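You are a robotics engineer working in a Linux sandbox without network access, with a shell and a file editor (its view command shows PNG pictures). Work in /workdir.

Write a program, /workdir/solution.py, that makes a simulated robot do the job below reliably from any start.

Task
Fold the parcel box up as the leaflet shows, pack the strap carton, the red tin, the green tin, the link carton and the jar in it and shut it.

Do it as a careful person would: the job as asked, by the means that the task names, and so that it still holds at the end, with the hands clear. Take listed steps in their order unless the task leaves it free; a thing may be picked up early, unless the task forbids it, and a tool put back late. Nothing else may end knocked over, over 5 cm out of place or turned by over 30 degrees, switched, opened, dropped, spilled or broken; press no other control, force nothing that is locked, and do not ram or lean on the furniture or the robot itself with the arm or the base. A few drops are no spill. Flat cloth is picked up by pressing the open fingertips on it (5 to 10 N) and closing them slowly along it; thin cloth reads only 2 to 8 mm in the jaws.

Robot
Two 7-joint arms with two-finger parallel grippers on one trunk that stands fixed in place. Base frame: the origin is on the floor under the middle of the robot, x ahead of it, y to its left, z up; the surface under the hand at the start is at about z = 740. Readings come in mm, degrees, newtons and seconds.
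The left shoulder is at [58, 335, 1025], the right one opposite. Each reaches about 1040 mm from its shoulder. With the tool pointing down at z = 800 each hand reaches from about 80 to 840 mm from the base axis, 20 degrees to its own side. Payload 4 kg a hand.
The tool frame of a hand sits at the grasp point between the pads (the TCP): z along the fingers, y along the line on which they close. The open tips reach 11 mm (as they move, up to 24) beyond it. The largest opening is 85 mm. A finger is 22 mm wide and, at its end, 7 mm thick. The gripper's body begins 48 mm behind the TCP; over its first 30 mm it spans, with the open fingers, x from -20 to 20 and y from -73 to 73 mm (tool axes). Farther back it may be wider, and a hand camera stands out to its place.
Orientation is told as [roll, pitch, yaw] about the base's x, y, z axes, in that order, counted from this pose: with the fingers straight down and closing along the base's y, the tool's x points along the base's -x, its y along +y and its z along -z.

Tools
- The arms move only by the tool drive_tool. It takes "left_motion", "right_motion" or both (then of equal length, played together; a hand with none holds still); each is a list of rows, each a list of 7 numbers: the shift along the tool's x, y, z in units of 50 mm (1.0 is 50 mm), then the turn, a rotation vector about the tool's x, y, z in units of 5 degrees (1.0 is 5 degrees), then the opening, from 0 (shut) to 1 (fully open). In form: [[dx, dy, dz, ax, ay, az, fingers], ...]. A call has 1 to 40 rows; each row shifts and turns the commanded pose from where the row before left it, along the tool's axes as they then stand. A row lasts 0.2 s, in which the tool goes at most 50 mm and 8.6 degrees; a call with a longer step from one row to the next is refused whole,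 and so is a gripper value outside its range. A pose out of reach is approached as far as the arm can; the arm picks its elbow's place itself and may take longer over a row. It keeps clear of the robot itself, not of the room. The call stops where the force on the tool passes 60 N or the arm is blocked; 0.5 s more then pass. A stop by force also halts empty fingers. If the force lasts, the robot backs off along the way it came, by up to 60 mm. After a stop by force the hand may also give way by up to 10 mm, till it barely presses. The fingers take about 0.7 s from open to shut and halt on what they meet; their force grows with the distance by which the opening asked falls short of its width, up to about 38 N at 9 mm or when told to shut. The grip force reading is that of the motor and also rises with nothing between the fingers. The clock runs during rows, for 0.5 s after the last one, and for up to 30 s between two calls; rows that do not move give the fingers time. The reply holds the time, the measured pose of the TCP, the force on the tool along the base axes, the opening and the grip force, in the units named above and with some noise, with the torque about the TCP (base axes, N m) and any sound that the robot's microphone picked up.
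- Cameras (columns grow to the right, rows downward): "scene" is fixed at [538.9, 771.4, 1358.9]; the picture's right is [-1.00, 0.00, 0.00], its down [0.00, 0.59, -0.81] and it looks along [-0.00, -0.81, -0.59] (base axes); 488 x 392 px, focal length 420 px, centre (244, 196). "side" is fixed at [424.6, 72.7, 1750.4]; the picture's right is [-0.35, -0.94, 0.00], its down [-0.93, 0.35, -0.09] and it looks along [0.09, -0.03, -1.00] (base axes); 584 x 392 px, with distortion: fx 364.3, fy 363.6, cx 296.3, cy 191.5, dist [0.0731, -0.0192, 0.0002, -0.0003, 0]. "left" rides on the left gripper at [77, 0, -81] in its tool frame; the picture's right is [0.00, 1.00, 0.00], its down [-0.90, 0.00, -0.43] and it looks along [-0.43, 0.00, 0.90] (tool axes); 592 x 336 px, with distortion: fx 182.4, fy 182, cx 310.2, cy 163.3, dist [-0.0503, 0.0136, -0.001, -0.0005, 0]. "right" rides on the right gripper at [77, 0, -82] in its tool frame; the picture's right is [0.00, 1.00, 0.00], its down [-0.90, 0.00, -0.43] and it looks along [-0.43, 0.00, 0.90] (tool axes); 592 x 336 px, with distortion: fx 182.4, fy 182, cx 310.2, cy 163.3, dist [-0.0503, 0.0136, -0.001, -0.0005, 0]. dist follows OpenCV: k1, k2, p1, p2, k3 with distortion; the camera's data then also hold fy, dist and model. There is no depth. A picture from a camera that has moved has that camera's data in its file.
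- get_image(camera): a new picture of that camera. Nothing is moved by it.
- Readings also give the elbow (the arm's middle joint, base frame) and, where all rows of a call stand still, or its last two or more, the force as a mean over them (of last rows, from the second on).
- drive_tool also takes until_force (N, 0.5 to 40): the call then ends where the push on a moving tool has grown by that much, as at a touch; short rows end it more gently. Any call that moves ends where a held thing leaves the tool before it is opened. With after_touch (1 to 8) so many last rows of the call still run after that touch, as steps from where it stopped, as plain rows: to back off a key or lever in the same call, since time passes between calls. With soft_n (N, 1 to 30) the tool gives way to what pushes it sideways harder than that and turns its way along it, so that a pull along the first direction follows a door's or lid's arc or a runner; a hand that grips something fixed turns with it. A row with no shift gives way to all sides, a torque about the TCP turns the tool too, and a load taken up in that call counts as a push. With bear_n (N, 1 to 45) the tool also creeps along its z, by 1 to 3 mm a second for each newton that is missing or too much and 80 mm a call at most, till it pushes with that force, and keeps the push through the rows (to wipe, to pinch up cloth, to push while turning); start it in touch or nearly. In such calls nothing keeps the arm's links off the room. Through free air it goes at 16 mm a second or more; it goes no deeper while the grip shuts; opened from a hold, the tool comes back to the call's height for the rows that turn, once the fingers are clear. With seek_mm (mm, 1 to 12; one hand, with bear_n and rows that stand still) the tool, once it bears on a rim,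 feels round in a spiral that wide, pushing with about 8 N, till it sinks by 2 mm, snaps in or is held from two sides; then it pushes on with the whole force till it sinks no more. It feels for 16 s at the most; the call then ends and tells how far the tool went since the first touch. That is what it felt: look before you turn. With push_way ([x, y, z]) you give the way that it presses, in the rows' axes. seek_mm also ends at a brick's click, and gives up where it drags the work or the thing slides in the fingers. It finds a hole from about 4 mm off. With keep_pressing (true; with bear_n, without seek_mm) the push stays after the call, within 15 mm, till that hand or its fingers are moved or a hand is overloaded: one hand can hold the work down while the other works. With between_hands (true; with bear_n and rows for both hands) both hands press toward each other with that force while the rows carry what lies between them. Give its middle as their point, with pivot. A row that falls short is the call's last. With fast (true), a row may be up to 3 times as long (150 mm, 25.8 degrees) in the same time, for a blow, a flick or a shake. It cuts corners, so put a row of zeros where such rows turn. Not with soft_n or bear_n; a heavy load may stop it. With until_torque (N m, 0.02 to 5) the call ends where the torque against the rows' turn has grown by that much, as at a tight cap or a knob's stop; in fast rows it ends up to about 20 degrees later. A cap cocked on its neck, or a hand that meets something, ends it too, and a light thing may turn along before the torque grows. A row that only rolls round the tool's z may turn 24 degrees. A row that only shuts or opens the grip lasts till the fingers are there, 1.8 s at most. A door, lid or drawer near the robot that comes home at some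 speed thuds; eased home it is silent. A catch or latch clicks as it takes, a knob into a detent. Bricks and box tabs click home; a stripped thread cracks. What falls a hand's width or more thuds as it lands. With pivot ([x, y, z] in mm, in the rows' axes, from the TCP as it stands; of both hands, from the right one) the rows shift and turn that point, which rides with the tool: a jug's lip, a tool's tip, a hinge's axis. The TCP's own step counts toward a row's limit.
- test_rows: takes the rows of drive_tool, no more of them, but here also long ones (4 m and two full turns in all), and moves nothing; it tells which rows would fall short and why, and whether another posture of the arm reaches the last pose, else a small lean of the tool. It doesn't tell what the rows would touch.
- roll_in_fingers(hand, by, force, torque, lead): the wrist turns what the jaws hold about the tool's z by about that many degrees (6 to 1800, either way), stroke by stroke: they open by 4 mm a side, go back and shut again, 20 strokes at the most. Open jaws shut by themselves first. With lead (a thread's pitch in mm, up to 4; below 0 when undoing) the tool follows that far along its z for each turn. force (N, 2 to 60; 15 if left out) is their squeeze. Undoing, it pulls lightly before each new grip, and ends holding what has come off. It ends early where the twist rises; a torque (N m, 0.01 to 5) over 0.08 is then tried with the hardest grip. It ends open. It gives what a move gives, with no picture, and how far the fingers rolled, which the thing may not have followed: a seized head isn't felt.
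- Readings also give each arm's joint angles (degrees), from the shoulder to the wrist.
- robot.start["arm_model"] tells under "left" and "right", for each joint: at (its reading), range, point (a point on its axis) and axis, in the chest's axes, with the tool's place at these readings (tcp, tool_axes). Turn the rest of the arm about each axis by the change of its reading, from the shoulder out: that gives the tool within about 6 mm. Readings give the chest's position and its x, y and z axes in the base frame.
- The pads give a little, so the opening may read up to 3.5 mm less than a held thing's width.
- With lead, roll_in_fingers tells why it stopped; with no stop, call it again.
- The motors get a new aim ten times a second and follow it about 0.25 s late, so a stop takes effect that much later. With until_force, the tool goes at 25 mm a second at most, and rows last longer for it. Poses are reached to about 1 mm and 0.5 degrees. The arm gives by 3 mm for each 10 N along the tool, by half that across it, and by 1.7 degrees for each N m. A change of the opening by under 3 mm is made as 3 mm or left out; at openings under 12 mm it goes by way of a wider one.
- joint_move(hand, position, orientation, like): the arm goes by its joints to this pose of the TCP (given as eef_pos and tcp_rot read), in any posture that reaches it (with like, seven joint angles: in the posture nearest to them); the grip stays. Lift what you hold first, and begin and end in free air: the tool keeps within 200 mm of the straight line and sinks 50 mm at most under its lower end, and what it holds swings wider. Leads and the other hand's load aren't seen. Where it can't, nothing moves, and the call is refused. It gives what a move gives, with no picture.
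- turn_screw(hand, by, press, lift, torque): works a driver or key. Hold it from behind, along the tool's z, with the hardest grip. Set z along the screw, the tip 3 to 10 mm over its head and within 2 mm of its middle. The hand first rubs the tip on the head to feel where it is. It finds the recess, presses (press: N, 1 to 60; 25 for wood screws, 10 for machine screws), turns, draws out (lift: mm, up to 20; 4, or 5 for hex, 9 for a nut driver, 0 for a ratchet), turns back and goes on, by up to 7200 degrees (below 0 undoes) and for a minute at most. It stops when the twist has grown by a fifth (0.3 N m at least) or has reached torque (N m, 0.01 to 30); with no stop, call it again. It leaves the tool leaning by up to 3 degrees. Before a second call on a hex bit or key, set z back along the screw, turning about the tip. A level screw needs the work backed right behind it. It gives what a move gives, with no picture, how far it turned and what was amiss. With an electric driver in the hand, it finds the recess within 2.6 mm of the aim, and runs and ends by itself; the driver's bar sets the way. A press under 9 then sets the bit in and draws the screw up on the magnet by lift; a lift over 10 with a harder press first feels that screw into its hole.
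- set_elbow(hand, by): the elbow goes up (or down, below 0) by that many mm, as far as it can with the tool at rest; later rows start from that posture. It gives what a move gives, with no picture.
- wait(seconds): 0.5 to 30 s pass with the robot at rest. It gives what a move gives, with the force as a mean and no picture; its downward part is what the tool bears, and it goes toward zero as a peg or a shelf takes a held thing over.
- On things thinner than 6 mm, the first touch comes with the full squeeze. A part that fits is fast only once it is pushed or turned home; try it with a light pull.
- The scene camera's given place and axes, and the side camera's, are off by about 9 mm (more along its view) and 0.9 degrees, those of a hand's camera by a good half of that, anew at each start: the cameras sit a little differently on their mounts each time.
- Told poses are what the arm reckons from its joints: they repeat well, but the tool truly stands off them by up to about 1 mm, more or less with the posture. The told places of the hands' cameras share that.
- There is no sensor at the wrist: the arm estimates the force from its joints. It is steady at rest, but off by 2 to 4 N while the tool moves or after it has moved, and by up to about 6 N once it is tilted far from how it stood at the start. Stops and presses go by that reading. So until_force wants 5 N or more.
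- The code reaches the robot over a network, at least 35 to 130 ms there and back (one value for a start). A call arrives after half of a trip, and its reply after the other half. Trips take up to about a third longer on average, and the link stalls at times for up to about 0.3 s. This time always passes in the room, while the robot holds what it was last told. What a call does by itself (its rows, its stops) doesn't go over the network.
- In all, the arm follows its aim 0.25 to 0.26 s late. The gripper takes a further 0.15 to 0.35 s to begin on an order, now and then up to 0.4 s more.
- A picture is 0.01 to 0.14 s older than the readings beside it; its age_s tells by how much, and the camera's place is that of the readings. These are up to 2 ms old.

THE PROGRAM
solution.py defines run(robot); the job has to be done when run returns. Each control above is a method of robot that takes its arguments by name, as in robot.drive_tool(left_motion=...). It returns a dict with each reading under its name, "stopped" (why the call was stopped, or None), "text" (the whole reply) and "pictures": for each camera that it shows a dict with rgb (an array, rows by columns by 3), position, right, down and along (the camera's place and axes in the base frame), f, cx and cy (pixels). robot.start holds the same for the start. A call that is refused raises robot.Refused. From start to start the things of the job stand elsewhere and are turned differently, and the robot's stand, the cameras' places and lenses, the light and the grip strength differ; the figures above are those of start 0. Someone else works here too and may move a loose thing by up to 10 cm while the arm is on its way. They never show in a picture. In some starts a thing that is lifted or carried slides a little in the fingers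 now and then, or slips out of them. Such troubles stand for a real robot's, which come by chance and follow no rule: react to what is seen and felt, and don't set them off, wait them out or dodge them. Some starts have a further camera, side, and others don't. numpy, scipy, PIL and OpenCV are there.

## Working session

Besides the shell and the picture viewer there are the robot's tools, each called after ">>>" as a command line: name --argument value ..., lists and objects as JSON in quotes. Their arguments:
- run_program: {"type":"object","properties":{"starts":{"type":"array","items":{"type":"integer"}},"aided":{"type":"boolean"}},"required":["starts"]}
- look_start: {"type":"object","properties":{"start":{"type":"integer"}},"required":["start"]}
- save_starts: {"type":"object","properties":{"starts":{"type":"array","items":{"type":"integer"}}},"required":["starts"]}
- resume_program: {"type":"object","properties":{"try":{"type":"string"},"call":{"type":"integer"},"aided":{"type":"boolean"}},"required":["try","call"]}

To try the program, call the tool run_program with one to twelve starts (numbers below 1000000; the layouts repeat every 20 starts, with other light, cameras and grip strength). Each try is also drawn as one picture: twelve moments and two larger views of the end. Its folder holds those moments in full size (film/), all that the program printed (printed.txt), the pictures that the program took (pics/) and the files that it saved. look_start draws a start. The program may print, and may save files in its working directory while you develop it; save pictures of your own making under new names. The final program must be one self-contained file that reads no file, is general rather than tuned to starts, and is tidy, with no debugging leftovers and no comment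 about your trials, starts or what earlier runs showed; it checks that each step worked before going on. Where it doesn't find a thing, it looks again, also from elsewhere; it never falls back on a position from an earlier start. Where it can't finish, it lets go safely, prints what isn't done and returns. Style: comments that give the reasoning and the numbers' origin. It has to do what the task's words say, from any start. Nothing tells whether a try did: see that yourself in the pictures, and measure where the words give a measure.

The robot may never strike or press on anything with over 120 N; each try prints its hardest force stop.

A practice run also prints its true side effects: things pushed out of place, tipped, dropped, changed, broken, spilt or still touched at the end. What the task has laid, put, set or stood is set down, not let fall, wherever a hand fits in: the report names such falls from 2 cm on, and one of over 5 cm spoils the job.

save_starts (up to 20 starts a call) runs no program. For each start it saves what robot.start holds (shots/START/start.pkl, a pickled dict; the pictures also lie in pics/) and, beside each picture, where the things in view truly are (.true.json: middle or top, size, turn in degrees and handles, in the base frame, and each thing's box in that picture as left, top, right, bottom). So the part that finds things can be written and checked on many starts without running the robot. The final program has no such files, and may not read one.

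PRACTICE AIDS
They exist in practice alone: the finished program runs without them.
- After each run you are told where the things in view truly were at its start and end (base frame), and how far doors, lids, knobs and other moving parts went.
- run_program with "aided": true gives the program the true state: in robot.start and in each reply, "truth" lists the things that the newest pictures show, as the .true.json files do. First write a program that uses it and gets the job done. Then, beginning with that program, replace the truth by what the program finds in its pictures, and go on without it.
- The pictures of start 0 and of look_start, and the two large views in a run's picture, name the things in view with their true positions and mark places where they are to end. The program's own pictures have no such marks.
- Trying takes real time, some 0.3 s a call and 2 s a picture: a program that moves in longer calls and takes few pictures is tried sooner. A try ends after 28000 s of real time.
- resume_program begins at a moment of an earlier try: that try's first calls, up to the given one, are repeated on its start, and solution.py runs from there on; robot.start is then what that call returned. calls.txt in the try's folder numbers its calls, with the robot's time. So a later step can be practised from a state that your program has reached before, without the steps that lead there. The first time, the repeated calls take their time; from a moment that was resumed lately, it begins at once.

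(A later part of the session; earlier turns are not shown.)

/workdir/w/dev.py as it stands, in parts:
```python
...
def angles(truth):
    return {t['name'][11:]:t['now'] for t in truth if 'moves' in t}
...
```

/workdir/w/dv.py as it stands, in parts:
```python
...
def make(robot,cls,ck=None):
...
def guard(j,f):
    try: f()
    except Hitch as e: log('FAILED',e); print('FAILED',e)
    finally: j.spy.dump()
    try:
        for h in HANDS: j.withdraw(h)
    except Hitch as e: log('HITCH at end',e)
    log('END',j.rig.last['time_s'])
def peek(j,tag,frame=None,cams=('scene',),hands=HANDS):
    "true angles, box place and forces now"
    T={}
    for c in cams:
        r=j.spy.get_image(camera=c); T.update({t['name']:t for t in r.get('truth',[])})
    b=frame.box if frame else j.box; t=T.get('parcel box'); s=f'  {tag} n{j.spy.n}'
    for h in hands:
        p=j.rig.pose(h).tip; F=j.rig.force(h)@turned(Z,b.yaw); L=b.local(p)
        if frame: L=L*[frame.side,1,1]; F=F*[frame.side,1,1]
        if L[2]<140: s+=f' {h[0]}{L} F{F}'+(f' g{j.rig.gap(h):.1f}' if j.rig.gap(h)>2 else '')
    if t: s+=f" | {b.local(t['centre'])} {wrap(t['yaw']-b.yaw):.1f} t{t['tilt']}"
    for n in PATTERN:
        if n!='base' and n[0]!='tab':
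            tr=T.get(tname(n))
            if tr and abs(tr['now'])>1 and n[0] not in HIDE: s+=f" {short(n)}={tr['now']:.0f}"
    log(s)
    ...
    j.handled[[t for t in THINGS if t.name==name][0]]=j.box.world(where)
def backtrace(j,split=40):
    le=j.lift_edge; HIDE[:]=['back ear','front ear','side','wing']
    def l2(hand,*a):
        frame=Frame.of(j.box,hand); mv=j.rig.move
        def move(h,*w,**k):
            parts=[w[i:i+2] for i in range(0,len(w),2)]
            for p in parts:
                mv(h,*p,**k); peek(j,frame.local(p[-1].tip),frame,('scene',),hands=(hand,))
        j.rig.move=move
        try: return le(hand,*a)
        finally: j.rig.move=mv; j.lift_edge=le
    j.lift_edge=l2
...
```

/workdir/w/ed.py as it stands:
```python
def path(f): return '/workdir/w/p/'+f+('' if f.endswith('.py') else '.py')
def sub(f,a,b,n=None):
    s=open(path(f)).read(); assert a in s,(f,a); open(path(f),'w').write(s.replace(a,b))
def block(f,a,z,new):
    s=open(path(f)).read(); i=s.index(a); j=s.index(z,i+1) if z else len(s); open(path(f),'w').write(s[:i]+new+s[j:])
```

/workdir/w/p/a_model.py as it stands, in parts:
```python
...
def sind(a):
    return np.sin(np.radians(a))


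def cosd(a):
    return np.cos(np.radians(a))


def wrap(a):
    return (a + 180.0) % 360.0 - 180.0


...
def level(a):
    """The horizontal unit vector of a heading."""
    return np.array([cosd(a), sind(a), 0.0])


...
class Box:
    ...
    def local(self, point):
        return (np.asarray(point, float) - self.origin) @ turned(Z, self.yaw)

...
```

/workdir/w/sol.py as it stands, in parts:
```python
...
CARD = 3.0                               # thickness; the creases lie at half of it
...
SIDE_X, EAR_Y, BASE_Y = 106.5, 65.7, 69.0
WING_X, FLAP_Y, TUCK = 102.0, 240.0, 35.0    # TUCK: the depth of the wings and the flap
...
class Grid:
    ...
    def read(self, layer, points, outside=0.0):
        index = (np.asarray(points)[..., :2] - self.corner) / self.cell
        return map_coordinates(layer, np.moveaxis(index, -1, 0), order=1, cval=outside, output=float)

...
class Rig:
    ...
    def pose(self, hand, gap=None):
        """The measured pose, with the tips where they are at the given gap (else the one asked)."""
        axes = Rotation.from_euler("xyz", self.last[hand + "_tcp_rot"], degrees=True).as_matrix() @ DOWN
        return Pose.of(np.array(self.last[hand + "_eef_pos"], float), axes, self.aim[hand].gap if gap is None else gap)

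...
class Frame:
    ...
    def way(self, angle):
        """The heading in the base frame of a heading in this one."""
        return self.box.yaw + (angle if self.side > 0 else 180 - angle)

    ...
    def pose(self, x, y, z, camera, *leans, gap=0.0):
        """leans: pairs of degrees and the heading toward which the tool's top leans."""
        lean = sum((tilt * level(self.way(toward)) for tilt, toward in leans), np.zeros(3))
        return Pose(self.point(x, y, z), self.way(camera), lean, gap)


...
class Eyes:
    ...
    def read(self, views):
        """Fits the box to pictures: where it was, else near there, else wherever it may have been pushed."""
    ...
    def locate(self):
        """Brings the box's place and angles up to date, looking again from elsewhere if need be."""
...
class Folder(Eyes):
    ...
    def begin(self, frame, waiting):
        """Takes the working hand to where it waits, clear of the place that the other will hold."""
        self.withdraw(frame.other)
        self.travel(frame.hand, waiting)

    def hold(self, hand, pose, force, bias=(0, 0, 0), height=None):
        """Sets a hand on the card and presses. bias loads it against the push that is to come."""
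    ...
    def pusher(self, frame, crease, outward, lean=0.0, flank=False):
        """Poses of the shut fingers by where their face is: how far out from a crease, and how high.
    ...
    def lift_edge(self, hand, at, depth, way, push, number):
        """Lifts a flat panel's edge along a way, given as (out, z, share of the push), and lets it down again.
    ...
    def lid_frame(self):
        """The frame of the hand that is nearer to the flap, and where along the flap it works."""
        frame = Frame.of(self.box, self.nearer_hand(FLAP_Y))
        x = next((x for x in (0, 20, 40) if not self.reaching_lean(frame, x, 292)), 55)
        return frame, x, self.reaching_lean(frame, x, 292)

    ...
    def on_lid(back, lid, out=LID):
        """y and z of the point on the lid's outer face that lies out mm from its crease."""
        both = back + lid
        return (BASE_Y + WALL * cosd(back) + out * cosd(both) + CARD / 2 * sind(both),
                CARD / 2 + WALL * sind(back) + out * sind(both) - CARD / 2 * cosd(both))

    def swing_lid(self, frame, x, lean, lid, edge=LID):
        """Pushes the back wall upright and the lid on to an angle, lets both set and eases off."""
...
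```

>>> resume_program --try "130_start74" --call 231 --aided true

```text
start 74: the program crashed; ended at 993 s after 152 calls; force stops 0; side effects: none; picture: runs/134_start74/film.png
truly, at the start (base frame, mm): parcel box middle [450.0, 6.0, 741.0], turned -77.0 degrees; strap carton middle [335.0, 326.0, 749.0], turned 93.0 degrees; parcel box inside top [452.0, 7.0, 743.0], turned -77.0 degrees; red tin middle [504.0, 238.0, 752.0], turned -92.0 degrees; green tin middle [542.0, -335.0, 752.0], turned -51.0 degrees; link carton middle [437.0, -252.0, 749.0], turned -9.0 degrees; jar middle [436.0, -362.0, 754.0], turned -96.0 degrees; parcel box right side middle [478.0, -119.0, 741.0], turned to 0.0 degrees (shut 90.0, open 0.0); parcel box left back ear middle [510.0, 151.0, 741.0], turned to 0.0 degrees (shut 90.0, open 0.0); parcel box right front ear middle [388.0, -139.0, 741.0], turned to -0.0 degrees (shut 90.0, open 0.0); parcel box left lid wing middle [599.0, 161.0, 741.0], turned to 0.0 degrees (shut 90.0, open 0.0); parcel box left side middle [422.0, 131.0, 741.0], turned to 0.0 degrees (shut 90.0, open 0.0); parcel box right back ear middle [566.0, -99.0, 741.0], turned to 0.0 degrees (shut 90.0, open 0.0); parcel box back wall middle [539.0, 26.0, 741.0], turned to -0.0 degrees (shut 90.0, open 0.0); parcel box left front ear middle [331.0, 111.0, 741.0], turned to -0.0 degrees (shut 90.0, open 0.0); parcel box lid middle [622.0, 45.0, 741.0], turned to -0.0 degrees (shut 90.0, open 0.0)
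truly, at the end (base frame, mm): parcel box middle [433.0, 4.0, 788.0], turned -93.0 degrees; strap carton middle [335.0, 326.0, 749.0], turned 93.0 degrees; parcel box inside top [435.0, 4.0, 788.0], turned -93.0 degrees; red tin middle [504.0, 238.0, 752.0], turned -92.0 degrees; green tin middle [542.0, -335.0, 752.0], turned -51.0 degrees; link carton middle [437.0, -252.0, 749.0], turned -9.0 degrees; jar middle [436.0, -362.0, 754.0], turned -96.0 degrees; parcel box wall top middle [413.0, 6.0, 864.0], turned to 89.4 degrees (shut 90.0, open 0.0); parcel box front wall middle [396.0, 6.0, 851.0], turned to 89.3 degrees (shut 90.0, open 0.0); parcel box left side middle [453.0, 110.0, 804.0], turned to 90.3 degrees (shut 90.0, open 0.0); parcel box right front ear middle [395.0, -73.0, 849.0], turned to 89.5 degrees (shut 90.0, open 0.0); parcel box left back ear middle [501.0, 83.0, 758.0], turned to 86.3 degrees (shut 90.0, open 0.0); parcel box right side middle [442.0, -103.0, 804.0], turned to 89.1 degrees (shut 90.0, open 0.0); parcel box back wall middle [506.0, 1.0, 741.0], turned to 42.3 degrees (shut 90.0, open 0.0); parcel box right back ear middle [494.0, -81.0, 758.0], turned to 84.9 degrees (shut 90.0, open 0.0); parcel box left lid wing middle [599.0, 114.0, 750.0], turned to 0.0 degrees (shut 90.0, open 0.0)
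truly, parts that move: parcel box right side turns from 90 (shut) to 0 (open) degrees: 0 at the start, 0 to 89.3 on the way, 89.1 at the end; parcel box left back ear turns from 90 (shut) to 0 (open) degrees: 0 at the start, 0 to 86.3 on the way, 86.3 at the end; parcel box right front ear turns from 90 (shut) to 0 (open) degrees: -0 at the start, -0 to 89.5 on the way, 89.5 at the end; parcel box left lid wing turns from 90 (shut) to 0 (open) degrees: 0 at the start, 0 to 0 on the way, 0 at the end; parcel box left side turns from 90 (shut) to 0 (open) degrees: 0 at the start, 0 to 90.3 on the way, 90.3 at the end; parcel box right back ear turns from 90 (shut) to 0 (open) degrees: 0 at the start, 0 to 90.1 on the way, 84.9 at the end; parcel box back wall turns from 90 (shut) to 0 (open) degrees: -0 at the start, -0 to 90.6 on the way, 42.3 at the end; parcel box left front ear turns from 90 (shut) to 0 (open) degrees: -0 at the start, -0 to -0 on the way, -0 at the end
ost recent call last):
  File "<frozen runpy>", line 203, in _run_module_as_main
  File "<frozen runpy>", line 88, in _run_code
  File "solution.py", line 7, in run
    guard(j,lambda:(j.fold(),j.pack()))
    ~~~~~^^^^^^^^^^^^^^^^^^^^^^^^^^^^^^
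  File "/workdir/w/dv.py", line 82, in guard
    try: f()
         ~^^
  File "solution.py", line 7, in <lambda>
    guard(j,lambda:(j.fold(),j.pack()))
                    ~~~~~~^^
  File "/workdir/w/sol.py", line 1394, in fold
    self.attempt("folding a wing", self.fold_wing, side)
    ~~~~~~~~~~~~^^^^^^^^^^^^^^^^^^^^^^^^^^^^^^^^^^^^^^^^
  File "/workdir/w/dv.py", line 198, in a2
    return at(w,*a,**k)
  File "/workdir/w/dv.py", line 55, in attempt2
    return attempt(what,step2,*a,**kw)
  File "/workdir/w/sol.py", line 998, in attempt
    if step(*arguments, number):
       ~~~~^^^^^^^^^^^^^^^^^^^^
  File "/workdir/w/dv.py", line 53, in step2
    try: return step(*b)
                ~~~~^^^^
  File "/workdir/w/sol.py", line 1333, in fold_wing
    self.lay_lid(number)
    ~~~~~~~~~~~~^^^^^^^^
  File "/workdir/w/sol.py", line 1327, in lay_lid
    if not self.tip_box(True):
           ~~~~~~~~~~~~^^^^^^
  File "/workdir/w/sol.py", line 1319, in tip_box
    self.move_box(self.box.but({"back": back, "base": over * back}))
    ~~~~~~~~~~~~~^^^^^^^^^^^^^^^^^^^^^^^^^^^^^^^^^^^^^^^^^^^^^^^^^^^
  File "/workdir/w/sol.py", line 1190, in move_box
    self.locate()
    ~~~~~~~~~~~^^
  File "/workdir/w/sol.py", line 957, in locate
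    box, share = self.read(views)
                 ~~~~~~~~~^^^^^^^
  File "/workdir/w/dv.py", line 45, in read2
    doubts=j.doubts; b,s=read(views,*a,**k); old=j.box; j.box=b; log(f'  pic{len(spy.pics)-1} n{spy.n} share {s:.2f}',state(j,spy,doubts)); j.box=old; return b,s
                                                                                                                      ~~~~~^^^^^^^^^^^^^^
  File "/workdir/w/dv.py", line 35, in state
    tr=spy.fresh.get(tname(n))
                     ~~~~~^^^
  File "/workdir/w/dv.py", line 29, in tname
    if isinstance(n,str): return 'parcel box '+{'front':'front wall','top':'wall top','inner':'inner wall','back':'back wall','lid':'lid','flap':'lid flap'}[n]
                                               ~~~~~~~~~~~~~~~~~~~~~~~~~~~~~~~~~~~~~~~~~~~~~~~~~~~~~~~~~~~~~~~~~~~~~~~~~~~~~~~~~~~~~~~~~~~~~~~~~~~~~~~~~~~~~^^^
KeyError: 'base'
```

```bash
cd /workdir/w; python3 - <<'E'
s=open('dv.py').read()
s=s.replace("{'front':'front wall',","{'base':'base','front':'front wall',")
s=s.replace("""s+=f" err {b.local(t['centre'])[:2]} {wrap(t['yaw']-b.yaw):.1f}\"""","""s+=f" err {b.local(t['centre'])[:2]-[0,69*(1-cosd(t['tilt']))]} {wrap(t['yaw']-b.yaw):.1f}"+(f" t{t['tilt']}" if t['tilt'] else '')""")
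open('dv.py','w').write(s)
E
grep -n "t{t\['tilt'\]}" dv.py | head -3
```

```text
33:    if t: s+=f" err {b.local(t['centre'])[:2]-[0,69*(1-cosd(t['tilt']))]} {wrap(t['yaw']-b.yaw):.1f}"+(f" t{t['tilt']}" if t['tilt'] else '')
99:    if t: s+=f" | {b.local(t['centre'])} {wrap(t['yaw']-b.yaw):.1f} t{t['tilt']}"
```

>>> resume_program --try "130_start74" --call 231 --aided true

```text
start 74: the program ran to its end; ended at 1010 s after 174 calls; force stops 0; side effects: none; picture: runs/135_start74/film.png
truly, at the start (base frame, mm): parcel box middle [450.0, 6.0, 741.0], turned -77.0 degrees; strap carton middle [335.0, 326.0, 749.0], turned 93.0 degrees; parcel box inside top [452.0, 7.0, 743.0], turned -77.0 degrees; red tin middle [504.0, 238.0, 752.0], turned -92.0 degrees; green tin middle [542.0, -335.0, 752.0], turned -51.0 degrees; link carton middle [437.0, -252.0, 749.0], turned -9.0 degrees; jar middle [436.0, -362.0, 754.0], turned -96.0 degrees; parcel box right side middle [478.0, -119.0, 741.0], turned to 0.0 degrees (shut 90.0, open 0.0); parcel box left back ear middle [510.0, 151.0, 741.0], turned to 0.0 degrees (shut 90.0, open 0.0); parcel box right front ear middle [388.0, -139.0, 741.0], turned to -0.0 degrees (shut 90.0, open 0.0); parcel box left lid wing middle [599.0, 161.0, 741.0], turned to 0.0 degrees (shut 90.0, open 0.0); parcel box left side middle [422.0, 131.0, 741.0], turned to 0.0 degrees (shut 90.0, open 0.0); parcel box right back ear middle [566.0, -99.0, 741.0], turned to 0.0 degrees (shut 90.0, open 0.0); parcel box back wall middle [539.0, 26.0, 741.0], turned to -0.0 degrees (shut 90.0, open 0.0); parcel box left front ear middle [331.0, 111.0, 741.0], turned to -0.0 degrees (shut 90.0, open 0.0); parcel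 box lid middle [622.0, 45.0, 741.0], turned to -0.0 degrees (shut 90.0, open 0.0)
truly, at the end (base frame, mm): parcel box middle [416.0, 2.0, 741.0], turned -93.0 degrees; strap carton middle [335.0, 326.0, 749.0], turned 93.0 degrees; parcel box inside top [418.0, 2.0, 743.0], turned -93.0 degrees; red tin middle [504.0, 238.0, 752.0], turned -92.0 degrees; green tin middle [542.0, -335.0, 752.0], turned -51.0 degrees; link carton middle [437.0, -252.0, 749.0], turned -9.0 degrees; jar middle [436.0, -362.0, 754.0], turned -96.0 degrees; tail strap middle [377.0, 461.0, 759.0], turned -90.0 degrees; buckle strap middle [333.0, 463.0, 759.0], turned -90.0 degrees; strap rest middle [355.0, 460.0, 748.0], turned -90.0 degrees; dish middle [480.0, 425.0, 747.0], turned -90.0 degrees; sanding block middle [360.0, 590.0, 751.0], turned -10.0 degrees; deep steel case middle [472.0, 650.0, 768.0], turned -90.0 degrees; watch leaflet middle [653.0, 630.0, 873.0], turned -90.0 degrees; parcel box left side middle [421.0, 109.0, 763.0], turned to 89.7 degrees (shut 90.0, open 0.0); parcel box right side middle [411.0, -105.0, 763.0], turned to 89.1 degrees (shut 90.0, open 0.0)
truly, parts that move: parcel box right side turns from 90 (shut) to 0 (open) degrees: 0 at the start, 0 to 89.3 on the way, 89.1 at the end; parcel box left back ear turns from 90 (shut) to 0 (open) degrees: 0 at the start, 0 to 85.8 on the way, 85.6 at the end; parcel box right front ear turns from 90 (shut) to 0 (open) degrees: -0 at the start, -0 to -0 on the way, -0 at the end; parcel box left lid wing turns from 90 (shut) to 0 (open) degrees: 0 at the start, 0 to 159.5 on the way, 94.1 at the end; parcel box left side turns from 90 (shut) to 0 (open) degrees: 0 at the start, 0 to 89.8 on the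 way, 89.7 at the end; parcel box right back ear turns from 90 (shut) to 0 (open) degrees: 0 at the start, 0 to 90.1 on the way, 84.8 at the end; parcel box back wall turns from 90 (shut) to 0 (open) degrees: -0 at the start, -0 to 90.6 on the way, 41.5 at the end; parcel box left front ear turns from 90 (shut) to 0 (open) degrees: -0 at the start, -0 to -0 on the way, -0 at the end
FAILED stop
```

```bash
cd /workdir/w; cat /workdir/runs/135*/log.txt | cut -c1-190
```

```text
STEP 8 call 231 t=573 raising the back wall []
  pic1 n261 share 1.00 box [412.    5.5] 268.5 err [0.5 0. ] 0.5 back=0(0) lid=0
 RETRY 1
   TXT 297 left hand out of reach, approached as far as the arm can: row 1
  pic7 n299 share 1.00 box [411.5   4.8] 267.7 err [-0.2  0.5] 0.3 back=43(45) lid=11(8)
STEP 9 call 299 t=766 folding a wing [-1]
  pic9 n309 share 1.00 box [413.    5.3] 266.9 err [-0.7 -0.5] 0.1 t43 base=43
  pic11 n336 share 0.98 box [414.    6.5] 267.0 err [ 0.6 -0.7] 0.0 t42 base=42 W-=95(94)
STEP 10 call 336 t=846 folding a wing [1]
   TXT 344 right hand out of reach, approached as far as the arm can: row 1
   TXT 361 left hand out of reach, approached as far as the arm can: row 1
  pic13 n365 share 0.98 box [414.8   5.8] 266.9 err [ 0.9 -0.5] 0.1 t42 base=42 W+=95
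STEP 11 call 365 t=917 folding the flap []
  pic15 n391 share 0.98 box [416.8   3.7] 267.0 err [0.7 0.6] 0.0 t42 base=42 flap=65(68)
STEP 12 call 391 t=984 standing the box on its base [False]
   TXT 392 left hand out of reach, approached as far as the arm can: row 1
   TXT 402 left hand out of reach, approached as far as the arm can: row 1
  pic17 n404 share 1.00 box [415.6   2.1] 266.9 err [0.  0.4] 0.1 base=0
FAILED stop
END 1010.0
```

View /workdir/runs/135_start74/film.png

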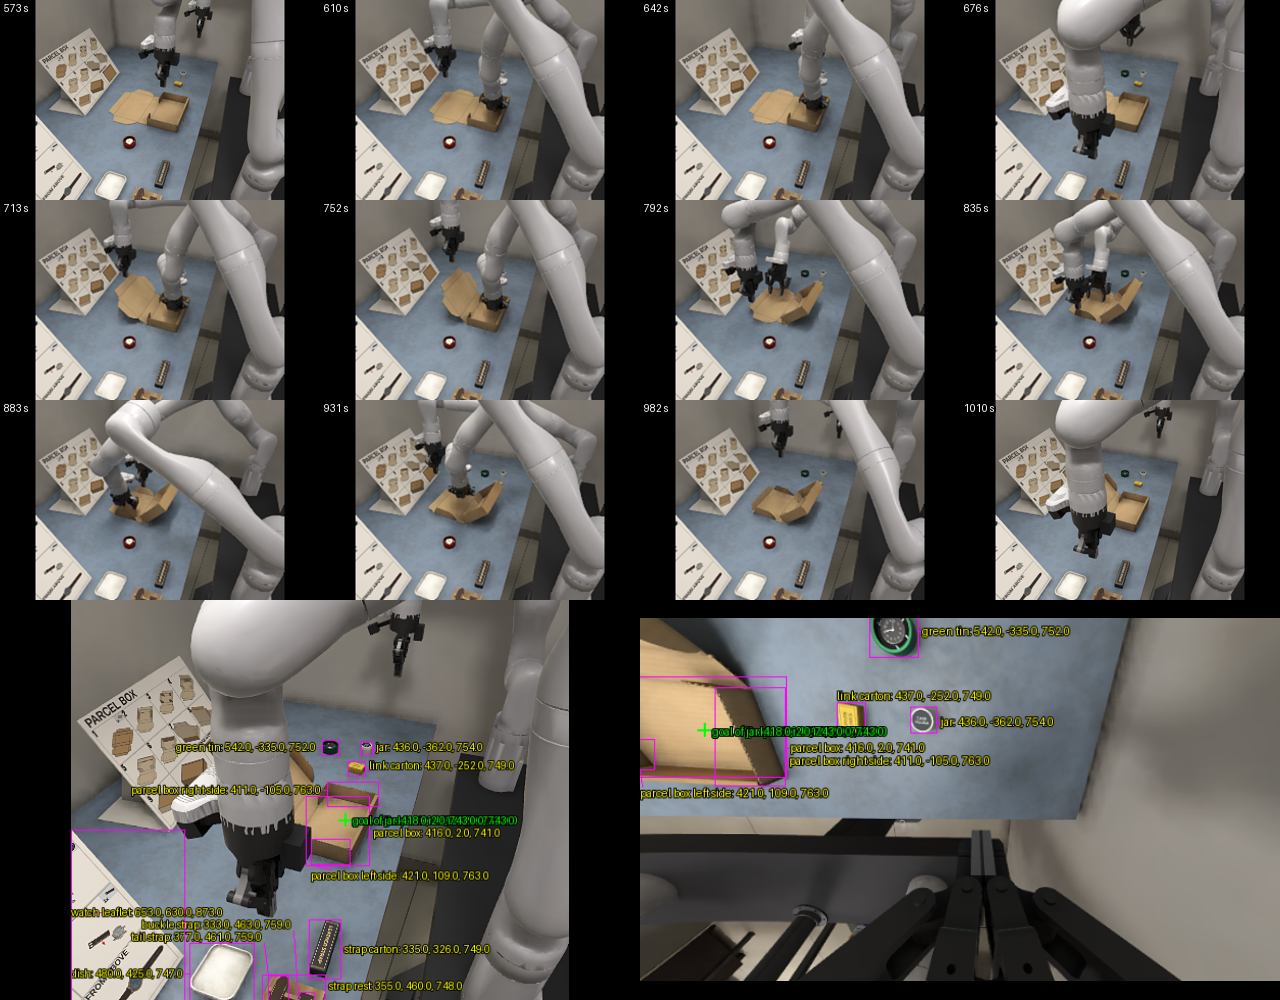

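```bash
cd /workdir/w; cat /workdir/runs/134*/log.txt | cut -c1-190; cat > ex2.py <<'E'
from dv import *
import dv
def lifttest(j,knots,shares,top=46,drop=7,push=11,bias=0):
    frame, x, lean = j.lid_frame()
    at, depth = j.pusher(frame, (x, BASE_Y), 90, lean, flank=True), FLAP_Y + TUCK - BASE_Y
    j.begin(frame, at(depth + 7, 130))
    j.hold(frame.other, frame.pose(x - 10, -25, CARD, 0, (25, 180)), 30, bias * level(frame.way(90)))
    j.doubts, j.ceiling = {"back": (0, 90), "lid": (-9, 45), "flap": (-9, 45)}, 215.0
    backtrace(j,1)
    j.lift_edge(frame.hand, at, depth, [(depth * cosd(a), (depth - drop) * sind(a)+min(a/3,2), np.interp(a,knots,shares)) for a in range(2, top+1, 4)], push, 0)
    j.box.angles["back"] = 20
    j.locate()
E
sed -i 's/def backtrace(j,split=40):/def backtrace(j,split=2):/; s/parts=\[w\[i:i+2\] for i in range(0,len(w),2)\]/parts=[w[i:i+split] for i in range(0,len(w),split)]/' dv.py
cat > /workdir/solution.py <<'F'
import sys; sys.path.insert(0,'/workdir/w')
from dv import *
import ex2
def run(robot):
    j=make(robot,Packer,'/workdir/runs/130_start74/ck8.pkl')
    guard(j,lambda:ex2.lifttest(j,(0,15,35),(.55,.3,.2)))
F
```

```text
STEP 8 call 231 t=573 raising the back wall []
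  pic1 n261 share 1.00 box [412.2   5.7] 268.4 err [-0.3 -0.2] 0.6 back=0(0) lid=0
 RETRY 1
   TXT 297 left hand out of reach, approached as far as the arm can: row 1
  pic7 n299 share 1.00 box [412.2   5.5] 268.1 err [-0.5 -0.3] 0.9 back=0(0) lid=0
 RETRY 2
  pic13 n335 share 1.00 box [412.7   5.7] 267.7 err [-0.3  0.2] 0.3 back=0(0) lid=0
 RETRY 3
   TXT 371 left hand out of reach, approached as far as the arm can: row 1
  pic19 n373 share 1.00 box [413.5   5.3] 266.9 err [-0.7  0.5] 0.1 back=43(45) lid=12(9)
STEP 9 call 373 t=976 folding a wing [-1]
```

>>> resume_program --try "130_start74" --call 231 --aided true

```text
start 74: the program ran to its end; ended at 648 s after 59 calls; force stops 0; side effects: none; picture: runs/136_start74/film.png
truly, at the start (base frame, mm): parcel box middle [450.0, 6.0, 741.0], turned -77.0 degrees; strap carton middle [335.0, 326.0, 749.0], turned 93.0 degrees; parcel box inside top [452.0, 7.0, 743.0], turned -77.0 degrees; red tin middle [504.0, 238.0, 752.0], turned -92.0 degrees; green tin middle [542.0, -335.0, 752.0], turned -51.0 degrees; link carton middle [437.0, -252.0, 749.0], turned -9.0 degrees; jar middle [436.0, -362.0, 754.0], turned -96.0 degrees; parcel box right side middle [478.0, -119.0, 741.0], turned to 0.0 degrees (shut 90.0, open 0.0); parcel box left back ear middle [510.0, 151.0, 741.0], turned to 0.0 degrees (shut 90.0, open 0.0); parcel box right front ear middle [388.0, -139.0, 741.0], turned to -0.0 degrees (shut 90.0, open 0.0); parcel box left lid wing middle [599.0, 161.0, 741.0], turned to 0.0 degrees (shut 90.0, open 0.0); parcel box left side middle [422.0, 131.0, 741.0], turned to 0.0 degrees (shut 90.0, open 0.0); parcel box right back ear middle [566.0, -99.0, 741.0],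 turned to 0.0 degrees (shut 90.0, open 0.0); parcel box back wall middle [539.0, 26.0, 741.0], turned to -0.0 degrees (shut 90.0, open 0.0); parcel box left front ear middle [331.0, 111.0, 741.0], turned to -0.0 degrees (shut 90.0, open 0.0); parcel box lid middle [622.0, 45.0, 741.0], turned to -0.0 degrees (shut 90.0, open 0.0)
truly, at the end (base frame, mm): parcel box middle [412.0, 6.0, 741.0], turned -91.0 degrees; strap carton middle [335.0, 326.0, 749.0], turned 93.0 degrees; parcel box inside top [413.0, 6.0, 743.0], turned -91.0 degrees; red tin middle [504.0, 238.0, 752.0], turned -92.0 degrees; green tin middle [542.0, -335.0, 752.0], turned -51.0 degrees; link carton middle [437.0, -252.0, 749.0], turned -9.0 degrees; jar middle [436.0, -362.0, 754.0], turned -96.0 degrees; tail strap middle [377.0, 461.0, 759.0], turned -90.0 degrees; buckle strap middle [333.0, 463.0, 759.0], turned -90.0 degrees; strap rest middle [355.0, 460.0, 748.0], turned -90.0 degrees; dish middle [480.0, 425.0, 747.0], turned -90.0 degrees; sanding block middle [360.0, 590.0, 751.0], turned -10.0 degrees; deep steel case middle [472.0, 650.0, 768.0], turned -90.0 degrees; watch leaflet middle [653.0, 630.0, 873.0], turned -90.0 degrees; parcel box left side middle [414.0, 113.0, 763.0], turned to 89.7 degrees (shut 90.0, open 0.0); parcel box right side middle [410.0, -101.0, 763.0], turned to 89.2 degrees (shut 90.0, open 0.0)
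truly, parts that move: parcel box right side turns from 90 (shut) to 0 (open) degrees: 0 at the start, 0 to 89.3 on the way, 89.2 at the end; parcel box left back ear turns from 90 (shut) to 0 (open) degrees: 0 at the start, 0 to 82.8 on the way, 82.7 at the end; parcel box right front ear turns from 90 (shut) to 0 (open) degrees: -0 at the start, -0 to -0 on the way, -0 at the end; parcel box left lid wing turns from 90 (shut) to 0 (open) degrees: 0 at the start, 0 to 0 on the way, 0 at the end; parcel box left side turns from 90 (shut) to 0 (open) degrees: 0 at the start, 0 to 89.7 on the way, 89.7 at the end; parcel box right back ear turns from 90 (shut) to 0 (open) degrees: 0 at the start, 0 to 83.7 on the way, 83.7 at the end; parcel box back wall turns from 90 (shut) to 0 (open) degrees: -0 at the start, -0 to 12.3 on the way, 0 at the end; parcel box left front ear turns from 90 (shut) to 0 (open) degrees: -0 at the start, -0 to -0 on the way, -0 at the end
```

```bash
cd /workdir/w; cat /workdir/runs/136*/log.txt | sed -E 's/front=.. top=.. inner=..//' | cut -c1-190
```

```text
  [ 59.7 252.6 215. ] n241 | [-0.2  0.3  1. ] 0.4 t0 
  [ 59.7 253.5 215. ] n243 | [-0.2  0.3  1. ] 0.4 t0 
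  [ 40. 294.  40.] n245 r[ 41.5 294.   40. ] F[-0.2  0.8 -0.8] | [-0.2  0.3  1. ] 0.4 t0 
  [ 40.  294.    6.2] n247 r[ 40.8 294.    6.2] F[-0.3  0.9  0.9] | [-0.2  0.3  1. ] 0.4 t0 
  [ 40.  292.   -4.8] n249 r[ 41.2 293.5  -0.5] F[ 0.2 -0.4  4.9] | [-0.2  0.3  1. ] 0.4 t0 
  [ 40.  274.   -4.8] n251 r[ 44.4 285.2  -0.2] F[-1.1 16.6 -2. ] | [ 0.8 -0.7  1. ] 0.4 t0 
  [ 40.  274.   -3.8] n253 r[ 44.6 285.3   0.8] F[ 0.1 16.8 -2.4] | [ 0.8 -0.7  1. ] 0.4 t0 
  [ 40.  279.7   7.8] n255 r[ 44.5 285.    9.3] F[ 2.1  8.5 -3.5] | [ 0.8 -0.7  1. ] 0.4 t0  back=2 lid=2
  [ 40.  279.5  23. ] n257 r[ 44.  283.5  24.1] F[ 1.3  5.7 -3.1] | [ 0.8 -0.7  1. ] 0.4 t0  back=4 lid=4
  [ 40.  278.3  36.7] n259 r[ 42.7 281.7  37.5] F[ 1.2  4.3 -2.8] | [ 0.8 -0.7  1. ] 0.4 t0  back=6 lid=6
  [ 40.  276.1  50.3] n261 r[ 42.5 278.6  50.9] F[-0.2  4.2 -2.4] | [ 0.8 -0.7  1. ] 0.4 t0  back=8 lid=8
  [ 40.  272.5  63.7] n263 r[ 42.2 274.7  64.1] F[ 0.2  3.8 -2.6] | [ 0.8 -0.7  1. ] 0.4 t0  back=10 lid=10 flap=1
  [ 40.  267.8  76.7] n265 r[ 40.6 269.7  77.6] F[-0.5  2.7 -1.8] | [ 0.8 -0.7  1. ] 0.4 t0  back=12 lid=12 flap=2
  [ 40.  262.2  89.4] n267 r[ 40.5 263.2  90.5] F[-0.2  1.2 -2.6] | [ 0.8 -0.7  1. ] 0.4 t0  flap=1
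  [ 40.  255.7 101.7] n269 r[ 40.8 256.2 102.8] F[-0.1  1.4 -1.5] | [ 0.8 -0.7  1. ] 0.4 t0  flap=1
  [ 40.  248.3 113.5] n271 r[ 40.2 249.1 114.6] F[-1.2  2.  -1.8] | [ 0.8 -0.7  1. ] 0.4 t0  flap=1
  [ 40.  239.9 124.7] n273 r[ 40.2 241.  126.2] F[-1.1  1.6 -1.9] | [ 0.8 -0.7  1. ] 0.4 t0  flap=1
  [ 40.  230.7 135.3] n275 r[ 40.1 231.  136.4] F[-1.5  1.8 -2. ] | [ 0.8 -0.7  1. ] 0.4 t0  flap=1
  [ 40.  220.7 145.3] n277 | [ 0.8 -0.7  1. ] 0.4 t0  flap=1
  [ 40.  280.  149.3] n280 | [ 1.8 -0.7  1. ] 0.4 t0  flap=1
  [ 40.  300.  141.3] n282 | [ 1.8 -0.7  1. ] 0.4 t0  flap=1
  pic22 n289 share 1.00 box [411.8   6.3] 268.4 err [0.3 0.2] 0.6 back=0(0) lid=0 flap=0
END 648.2
```

```bash
cd /workdir/w; python3 - <<'E'
from ed import *
block('e_fold','        if self.box.angles.get("back", 0) < 8:','        self.swing_lid(frame, x, lean, 25','''        if self.on_lid(self.box.angles.get("back", 0), self.box.angles.get("lid", 0), LID + TUCK)[1] < 30:
            # A gentle push, since a hard one would buckle the lid. Both creases keep a few degrees.
            self.lift_edge(frame.hand, at, depth, [(depth * cosd(a), (depth - 7) * sind(a) + min(a / 3, 2), SH)
                                                   for a in range(2, 47, 4)], 11, number)
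            self.box.angles.update(back=6, lid=9)
''')
E
./mk 130_start74 8 "sol.SH=0.75; backtrace(j,3); steptrace(j,['swing_lid'],split=2); stop_at(j,'folding a wing')"
```

```text
STEP 8 call 231 t=573 folding a wing [-1]
```

>>> resume_program --try "130_start74" --call 231 --aided true

```text
start 74: the program ran to its end; ended at 1072 s after 274 calls; force stops 0; side effects: none; picture: runs/137_start74/film.png
truly, at the start (base frame, mm): parcel box middle [450.0, 6.0, 741.0], turned -77.0 degrees; strap carton middle [335.0, 326.0, 749.0], turned 93.0 degrees; parcel box inside top [452.0, 7.0, 743.0], turned -77.0 degrees; red tin middle [504.0, 238.0, 752.0], turned -92.0 degrees; green tin middle [542.0, -335.0, 752.0], turned -51.0 degrees; link carton middle [437.0, -252.0, 749.0], turned -9.0 degrees; jar middle [436.0, -362.0, 754.0], turned -96.0 degrees; parcel box right side middle [478.0, -119.0, 741.0], turned to 0.0 degrees (shut 90.0, open 0.0); parcel box left back ear middle [510.0, 151.0, 741.0], turned to 0.0 degrees (shut 90.0, open 0.0); parcel box right front ear middle [388.0, -139.0, 741.0], turned to -0.0 degrees (shut 90.0, open 0.0); parcel box left lid wing middle [599.0, 161.0, 741.0], turned to 0.0 degrees (shut 90.0, open 0.0); parcel box left side middle [422.0, 131.0, 741.0], turned to 0.0 degrees (shut 90.0, open 0.0); parcel box right back ear middle [566.0, -99.0, 741.0], turned to 0.0 degrees (shut 90.0, open 0.0); parcel box back wall middle [539.0, 26.0, 741.0], turned to -0.0 degrees (shut 90.0, open 0.0); parcel box left front ear middle [331.0, 111.0, 741.0], turned to -0.0 degrees (shut 90.0, open 0.0); parcel box lid middle [622.0, 45.0, 741.0], turned to -0.0 degrees (shut 90.0, open 0.0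)
truly, at the end (base frame, mm): parcel box middle [417.0, 6.0, 741.0], turned -92.0 degrees; strap carton middle [335.0, 326.0, 749.0], turned 93.0 degrees; parcel box inside top [419.0, 6.0, 743.0], turned -92.0 degrees; red tin middle [504.0, 238.0, 752.0], turned -92.0 degrees; green tin middle [542.0, -335.0, 752.0], turned -51.0 degrees; link carton middle [437.0, -252.0, 749.0], turned -9.0 degrees; jar middle [436.0, -362.0, 754.0], turned -96.0 degrees; tail strap middle [377.0, 461.0, 759.0], turned -90.0 degrees; buckle strap middle [333.0, 463.0, 759.0], turned -90.0 degrees; strap rest middle [355.0, 460.0, 748.0], turned -90.0 degrees; dish middle [480.0, 425.0, 747.0], turned -90.0 degrees; sanding block middle [360.0, 590.0, 751.0], turned -10.0 degrees; deep steel case middle [472.0, 650.0, 768.0], turned -90.0 degrees; watch leaflet middle [653.0, 630.0, 873.0], turned -90.0 degrees; parcel box left side middle [420.0, 113.0, 763.0], turned to 89.4 degrees (shut 90.0, open 0.0); parcel box right side middle [414.0, -101.0, 763.0], turned to 89.1 degrees (shut 90.0, open 0.0)
truly, parts that move: parcel box right side turns from 90 (shut) to 0 (open) degrees: 0 at the start, 0 to 89.3 on the way, 89.1 at the end; parcel box left back ear turns from 90 (shut) to 0 (open) degrees: 0 at the start, 0 to 82.8 on the way, 82.5 at the end; parcel box right front ear turns from 90 (shut) to 0 (open) degrees: -0 at the start, -0 to -0 on the way, -0 at the end; parcel box left lid wing turns from 90 (shut) to 0 (open) degrees: 0 at the start, 0 to 0 on the way, -0 at the end; parcel box left side turns from 90 (shut) to 0 (open) degrees: 0 at the start, 0 to 89.7 on the way, 89.4 at the end; parcel box right back ear turns from 90 (shut) to 0 (open) degrees: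 0 at the start, 0 to 83.7 on the way, 83.5 at the end; parcel box back wall turns from 90 (shut) to 0 (open) degrees: -0 at the start, -0 to 16.8 on the way, 2 at the end; parcel box left front ear turns from 90 (shut) to 0 (open) degrees: -0 at the start, -0 to -0 on the way, -0 at the end
FAILED raising the back wall did not work
```

```bash
cd /workdir/w; cat /workdir/runs/137*/log.txt | sed -E 's/front=.. top=.. inner=..//' | cut -c1-190
```

```text
STEP 8 call 231 t=573 raising the back wall []
  [ 40. 294.  40.] n239 r[ 40.3 293.4  39.1] F[-0.3  0.7 -0.2] | [-0.2  0.3  1. ] 0.4 t0
  [ 40.  294.    6.2] n241 r[ 40.5 293.2   6. ] F[-1.2 -0.  -0.5] | [0.8 0.3 1. ] 0.4 t0
  [ 40.  292.   -4.8] n243 r[ 40.2 292.5  -0.6] F[0.5 0.3 4.6] | [0.8 0.3 1. ] 0.4 t0
  [ 40.  274.   -4.8] n245 r[ 43.2 285.4  -0.1] F[-1.2 18.7 -0.9] | [ 0.8 -0.7  1. ] 0.4 t0
  [ 40.  274.   -3.8] n247 r[ 43.1 285.4   0.6] F[-1.  18.6 -1.2] | [ 0.8 -0.7  1. ] 0.4 t0
  [ 40.  273.9  36.7] n249 r[ 43.4 280.8  40.6] F[ 1.1 11.  -0.6] | [ 0.8 -0.7  1. ] 0.4 t0 back=5 lid=8
  [ 40.  262.   76.7] n251 r[ 43.3 267.5  80.5] F[ 0.2  8.  -0.3] | [ 0.8 -0.7  1. ] 0.4 t0 back=11 lid=15
  [ 40.  241.8 113.5] n253 r[ 41.9 243.8 115.3] F[ 0.4  5.1 -0.8] | [ 0.8 -0.7  1. ] 0.4 t0 back=12 lid=30
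  [ 40.  214.1 145.3] n255 | [ 1.8 -0.7  1. ] 0.4 t0 back=15 lid=40
  [ 40.  300.  141.3] n258 | [ 1.8 -0.7  1. ] 0.4 t0
  r[ 61.  254.8 215. ] n260 | [ 1.8 -0.7  1. ] 0.4 t0 lid=14
  r[ 40. 298.  40.] n262 r[ 40.3 296.5  39. ] F[-0.2  1.1 -1.3] | [ 1.8 -0.7  1. ] 0.4 t0 lid=14
  r[ 40. 298.   8.] n264 r[ 40.7 296.4   7.8] F[-0.8  0.4 -0.4] | [ 1.8 -0.7  1. ] 0.4 t0 lid=14
  r[ 40. 298.   8.] n266 r[ 39.9 298.2   8.2] F[-0.8 -0.3 -0.3] | [ 1.8 -0.7  1. ] 0.4 t0 lid=14
  r[ 40.  254.8  76.8] n268 r[ 39.4 257.   80. ] F[-2.2  5.  -0.3] | [ 1.8 -0.7  1. ] 0.4 t0 back=3 lid=32
  r[ 40.  184.1 155. ] n270 | [ 1.8 -0.7  1. ] 0.4 t0 back=17 lid=50
  r[ 40.   89.1 191.9] n272 | [ 1.8 -0.7  1. ] 0.4 t0 back=1 lid=19
  r[ 40.   17.5 182. ] n274 | [ 1.8 -0.7  1. ] 0.4 t0 back=1 lid=19
  r[ 40.  109.4 192.2] n277 | [1.8 0.3 1. ] 0.4 t0 back=1 lid=19
  r[ 40.  195.5 156.1] n279 | [1.8 0.3 1. ] 0.4 t0 back=1
  r[ 40.  195.5 215. ] n281 | [1.8 0.3 1. ] 0.4 t0 back=1 lid=19
  pic22 n287 share 1.00 box [411.8   5.6] 268.3 err [0.6 0.3] 0.7 back=3(2) lid=17(19)
 RETRY 1
  r[ 59.8 257.6 215. ] n303 | [0.6 0.3 1. ] 0.7 t0 back=2
  r[ 40. 298.  40.] n305 r[ 38.8 298.6  39. ] F[-1.   0.1 -0.5] | [0.6 0.3 1. ] 0.7 t0 back=2 lid=19
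  r[ 40.  298.   17.5] n307 r[ 39.1 298.8  16.4] F[-0.7  1.1  0.3] | [0.6 0.3 1. ] 0.7 t0 back=2 lid=19
  r[ 40.  298.   17.5] n309 r[ 40.2 297.6  17.8] F[-0.9  0.6 -0.5] | [0.6 0.3 1. ] 0.7 t0 back=2 lid=19
  r[ 40.  246.4  86.9] n311 r[ 40.1 247.4  86.8] F[-1.2  1.  -1.1] | [0.6 0.3 1. ] 0.7 t0 back=5 lid=36
  r[ 40.  169.  161.5] n313 | [0.6 0.3 1. ] 0.7 t0 back=15 lid=58
  r[ 40.   69.4 190.4] n315 | [0.6 1.3 1. ] 0.7 t0 back=2 lid=23
  r[ 40.   19.  185.6] n317 | [0.6 1.3 1. ] 0.7 t0 back=2 lid=23
  r[ 40.  109.4 192.2] n320 | [1.6 1.3 1. ] 0.7 t0 back=2 lid=23
  r[ 40.  195.5 156.1] n322 | [1.6 1.3 1. ] 0.7 t0 back=2
  r[ 40.  195.5 215. ] n324 | [1.6 1.3 1. ] 0.7 t0 back=2
  pic39 n330 share 1.00 box [412.7   5.5] 268.2 err [0.5 0.3] 0.8 back=3(2) lid=21(23)
 RETRY 2
   TXT 331 left hand out of reach, approached as far as the arm can: row 1
  r[ 59.8 257.6 215. ] n347 | [0.5 0.3 1. ] 0.8 t0 back=2
  r[ 40. 298.  40.] n349 r[ 40.2 298.2  40.1] F[-1.3  1.  -0.3] | [0.5 0.3 1. ] 0.8 t0 back=2
  r[ 40.  298.   28.7] n351 r[ 40.6 299.   28.8] F[-1.9  1.5  1.2] | [0.5 0.3 1. ] 0.8 t0 back=2 lid=23
  r[ 40.  238.2  96. ] n353 r[ 40.2 238.6  96.5] F[-0.8  1.9 -2.2] | [0.5 0.3 1. ] 0.8 t0 back=7 lid=39
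  r[ 40.  156.9 165.6] n355 | [0.5 0.3 1. ] 0.8 t0 back=15 lid=63
  r[ 40.   56.2 188.1] n357 | [0.5 0.3 1. ] 0.8 t0 back=2 lid=26
  r[ 40.    6.5 180. ] n359 | [0.5 0.3 1. ] 0.8 t0 back=2 lid=26
  r[ 40.  109.4 192.2] n362 | [1.5 1.3 1. ] 0.8 t0 back=2 lid=26
  r[ 40.  195.5 156.1] n364 | [1.5 1.3 1. ] 0.8 t0 back=2
  r[ 40.  195.5 215. ] n366 | [1.5 1.3 1. ] 0.8 t0 back=2
  pic55 n372 share 1.00 box [414.    5.5] 268.1 err [0.5 0.1] 0.9 back=4(2) lid=22(26)
 RETRY 3
   TXT 377 left hand out of reach, approached as far as the arm can: row 1
  r[ 61.2 254.8 215. ] n390 | [0.5 0.1 1. ] 0.9 t0 back=2
  r[ 40.  297.9  40. ] n392 r[ 40.  298.8  40.7] F[-0.6  0.7 -1.1] | [0.5 0.1 1. ] 0.9 t0 back=2
  r[ 40.  297.9  34.8] n394 r[ 40.1 299.4  36.3] F[-0.7  0.3  0.2] | [0.5 0.1 1. ] 0.9 t0 back=2
  r[ 40.  297.9  34.8] n396 r[ 40.8 297.8  34.4] F[0.1 1.1 0.2] | [0.5 0.1 1. ] 0.9 t0 back=2 lid=26
  r[ 40.  234.1 100.5] n398 r[ 39.9 234.8  99.5] F[-2.3  0.6 -1.1] | [0.5 0.1 1. ] 0.9 t0 back=7 lid=41
  r[ 40.  152.2 167.2] n400 | [0.5 0.1 1. ] 0.9 t0 back=14 lid=65
  r[ 40.   52.5 187.3] n402 | [0.5 0.1 1. ] 0.9 t0 back=1 lid=28
  r[ 40.    3.7 178.5] n404 | [1.4 1.1 1. ] 0.9 t0 back=2 lid=28
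  r[ 40.  109.4 192.2] n407 | [1.4 1.1 1. ] 0.9 t0 back=2 lid=28
  r[ 40.  195.5 156.1] n409 | [1.4 1.1 1. ] 0.9 t0 back=2
  r[ 40.  195.5 215. ] n411 | [1.4 1.1 1. ] 0.9 t0 back=2
   TXT 414 left hand out of reach, approached as far as the arm can: row 1
  pic72 n418 share 1.00 box [414.8   4.9] 268.0 err [-0.1  0.2] 1.0 back=3(2) lid=25(28)
 RETRY 4
   TXT 428 right hand out of reach, approached as far as the arm can: row 1
  r[ 59.9 254.2 215. ] n437 | [-0.1  0.2  1. ] 1.0 t0 back=2
  r[ 40.  294.6  41.1] n439 r[ 40.  294.5  41.2] F[-0.8  0.7 -0.8] | [-0.1  0.2  1. ] 1.0 t0 back=2 lid=28
  r[ 40.  228.7 105.3] n441 r[ 40.4 229.  104.8] F[-0.3  1.3  0.5] | [0.9 0.2 1. ] 1.0 t0 back=7 lid=43
  r[ 40.  144.9 168.9] n443 | [0.9 0.2 1. ] -0.0 t0 back=15 lid=68
  r[ 40.   45.  185.3] n445 | [0.9 0.2 1. ] -0.0 t0 back=1 lid=29
  r[ 40.   -3.3 174.6] n447 | [0.9 1.2 1. ] -0.0 t0 back=2 lid=29
  r[ 40.  109.4 192.2] n450 | [0.9 1.2 1. ] 1.0 t0 back=2 lid=29
  r[ 40.  195.5 156.1] n452 | [1.9 1.2 1. ] 1.0 t0 back=2
  r[ 40.  195.5 215. ] n454 | [1.9 1.2 1. ] 1.0 t0 back=2
  pic87 n460 share 1.00 box [415.2   4.6] 267.9 err [-0.4 -0.2] 0.1 back=2(2) lid=29(29)
 RETRY 5
   TXT 465 left hand out of reach, approached as far as the arm can: row 1
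  r[ 58.7 254.5 215. ] n478 | [-0.4  0.8  1. ] 0.1 t0 back=2
  r[ 40.  292.1  44.5] n480 r[ 40.3 291.   44.4] F[-0.7  0.6 -1.5] | [0.6 0.8 1. ] 0.1 t0 back=2 lid=29
  r[ 40.  292.1  44.5] n482 r[ 38.7 292.   44.6] F[-0.5  0.7 -1.3] | [0.6 0.8 1. ] 0.1 t0 back=2 lid=29
  r[ 40.  224.5 108.3] n484 r[ 39.3 224.6 108.7] F[-0.8  1.8 -1.5] | [0.6 0.8 1. ] 0.1 t0 back=7 lid=45
  r[ 40.  138.1 170. ] n486 | [0.6 0.8 1. ] 0.1 t0 back=15 lid=70
  r[ 40.   36.8 182.5] n488 | [0.6 0.8 1. ] 0.1 t0 back=2 lid=31
  r[ 40.  -11.3 169.5] n490 | [0.6 0.8 1. ] 0.1 t0 back=2 lid=31
  r[ 40.  109.4 192.2] n493 | [0.6 0.8 1. ] 0.1 t0 back=2
  r[ 40.  195.5 156.1] n495 | [0.6 1.8 1. ] 0.1 t0 back=2
  r[ 40.  195.5 215. ] n497 | [0.6 1.8 1. ] 0.1 t0 back=2
  pic103 n503 share 1.00 box [416.7   5.9] 267.8 err [-0.1  0.3] 0.2 back=3(2) lid=29(31)
FAILED raising the back wall did not work
   TXT 504 left hand out of reach, approached as far as the arm can: row 1
END 1071.5
```

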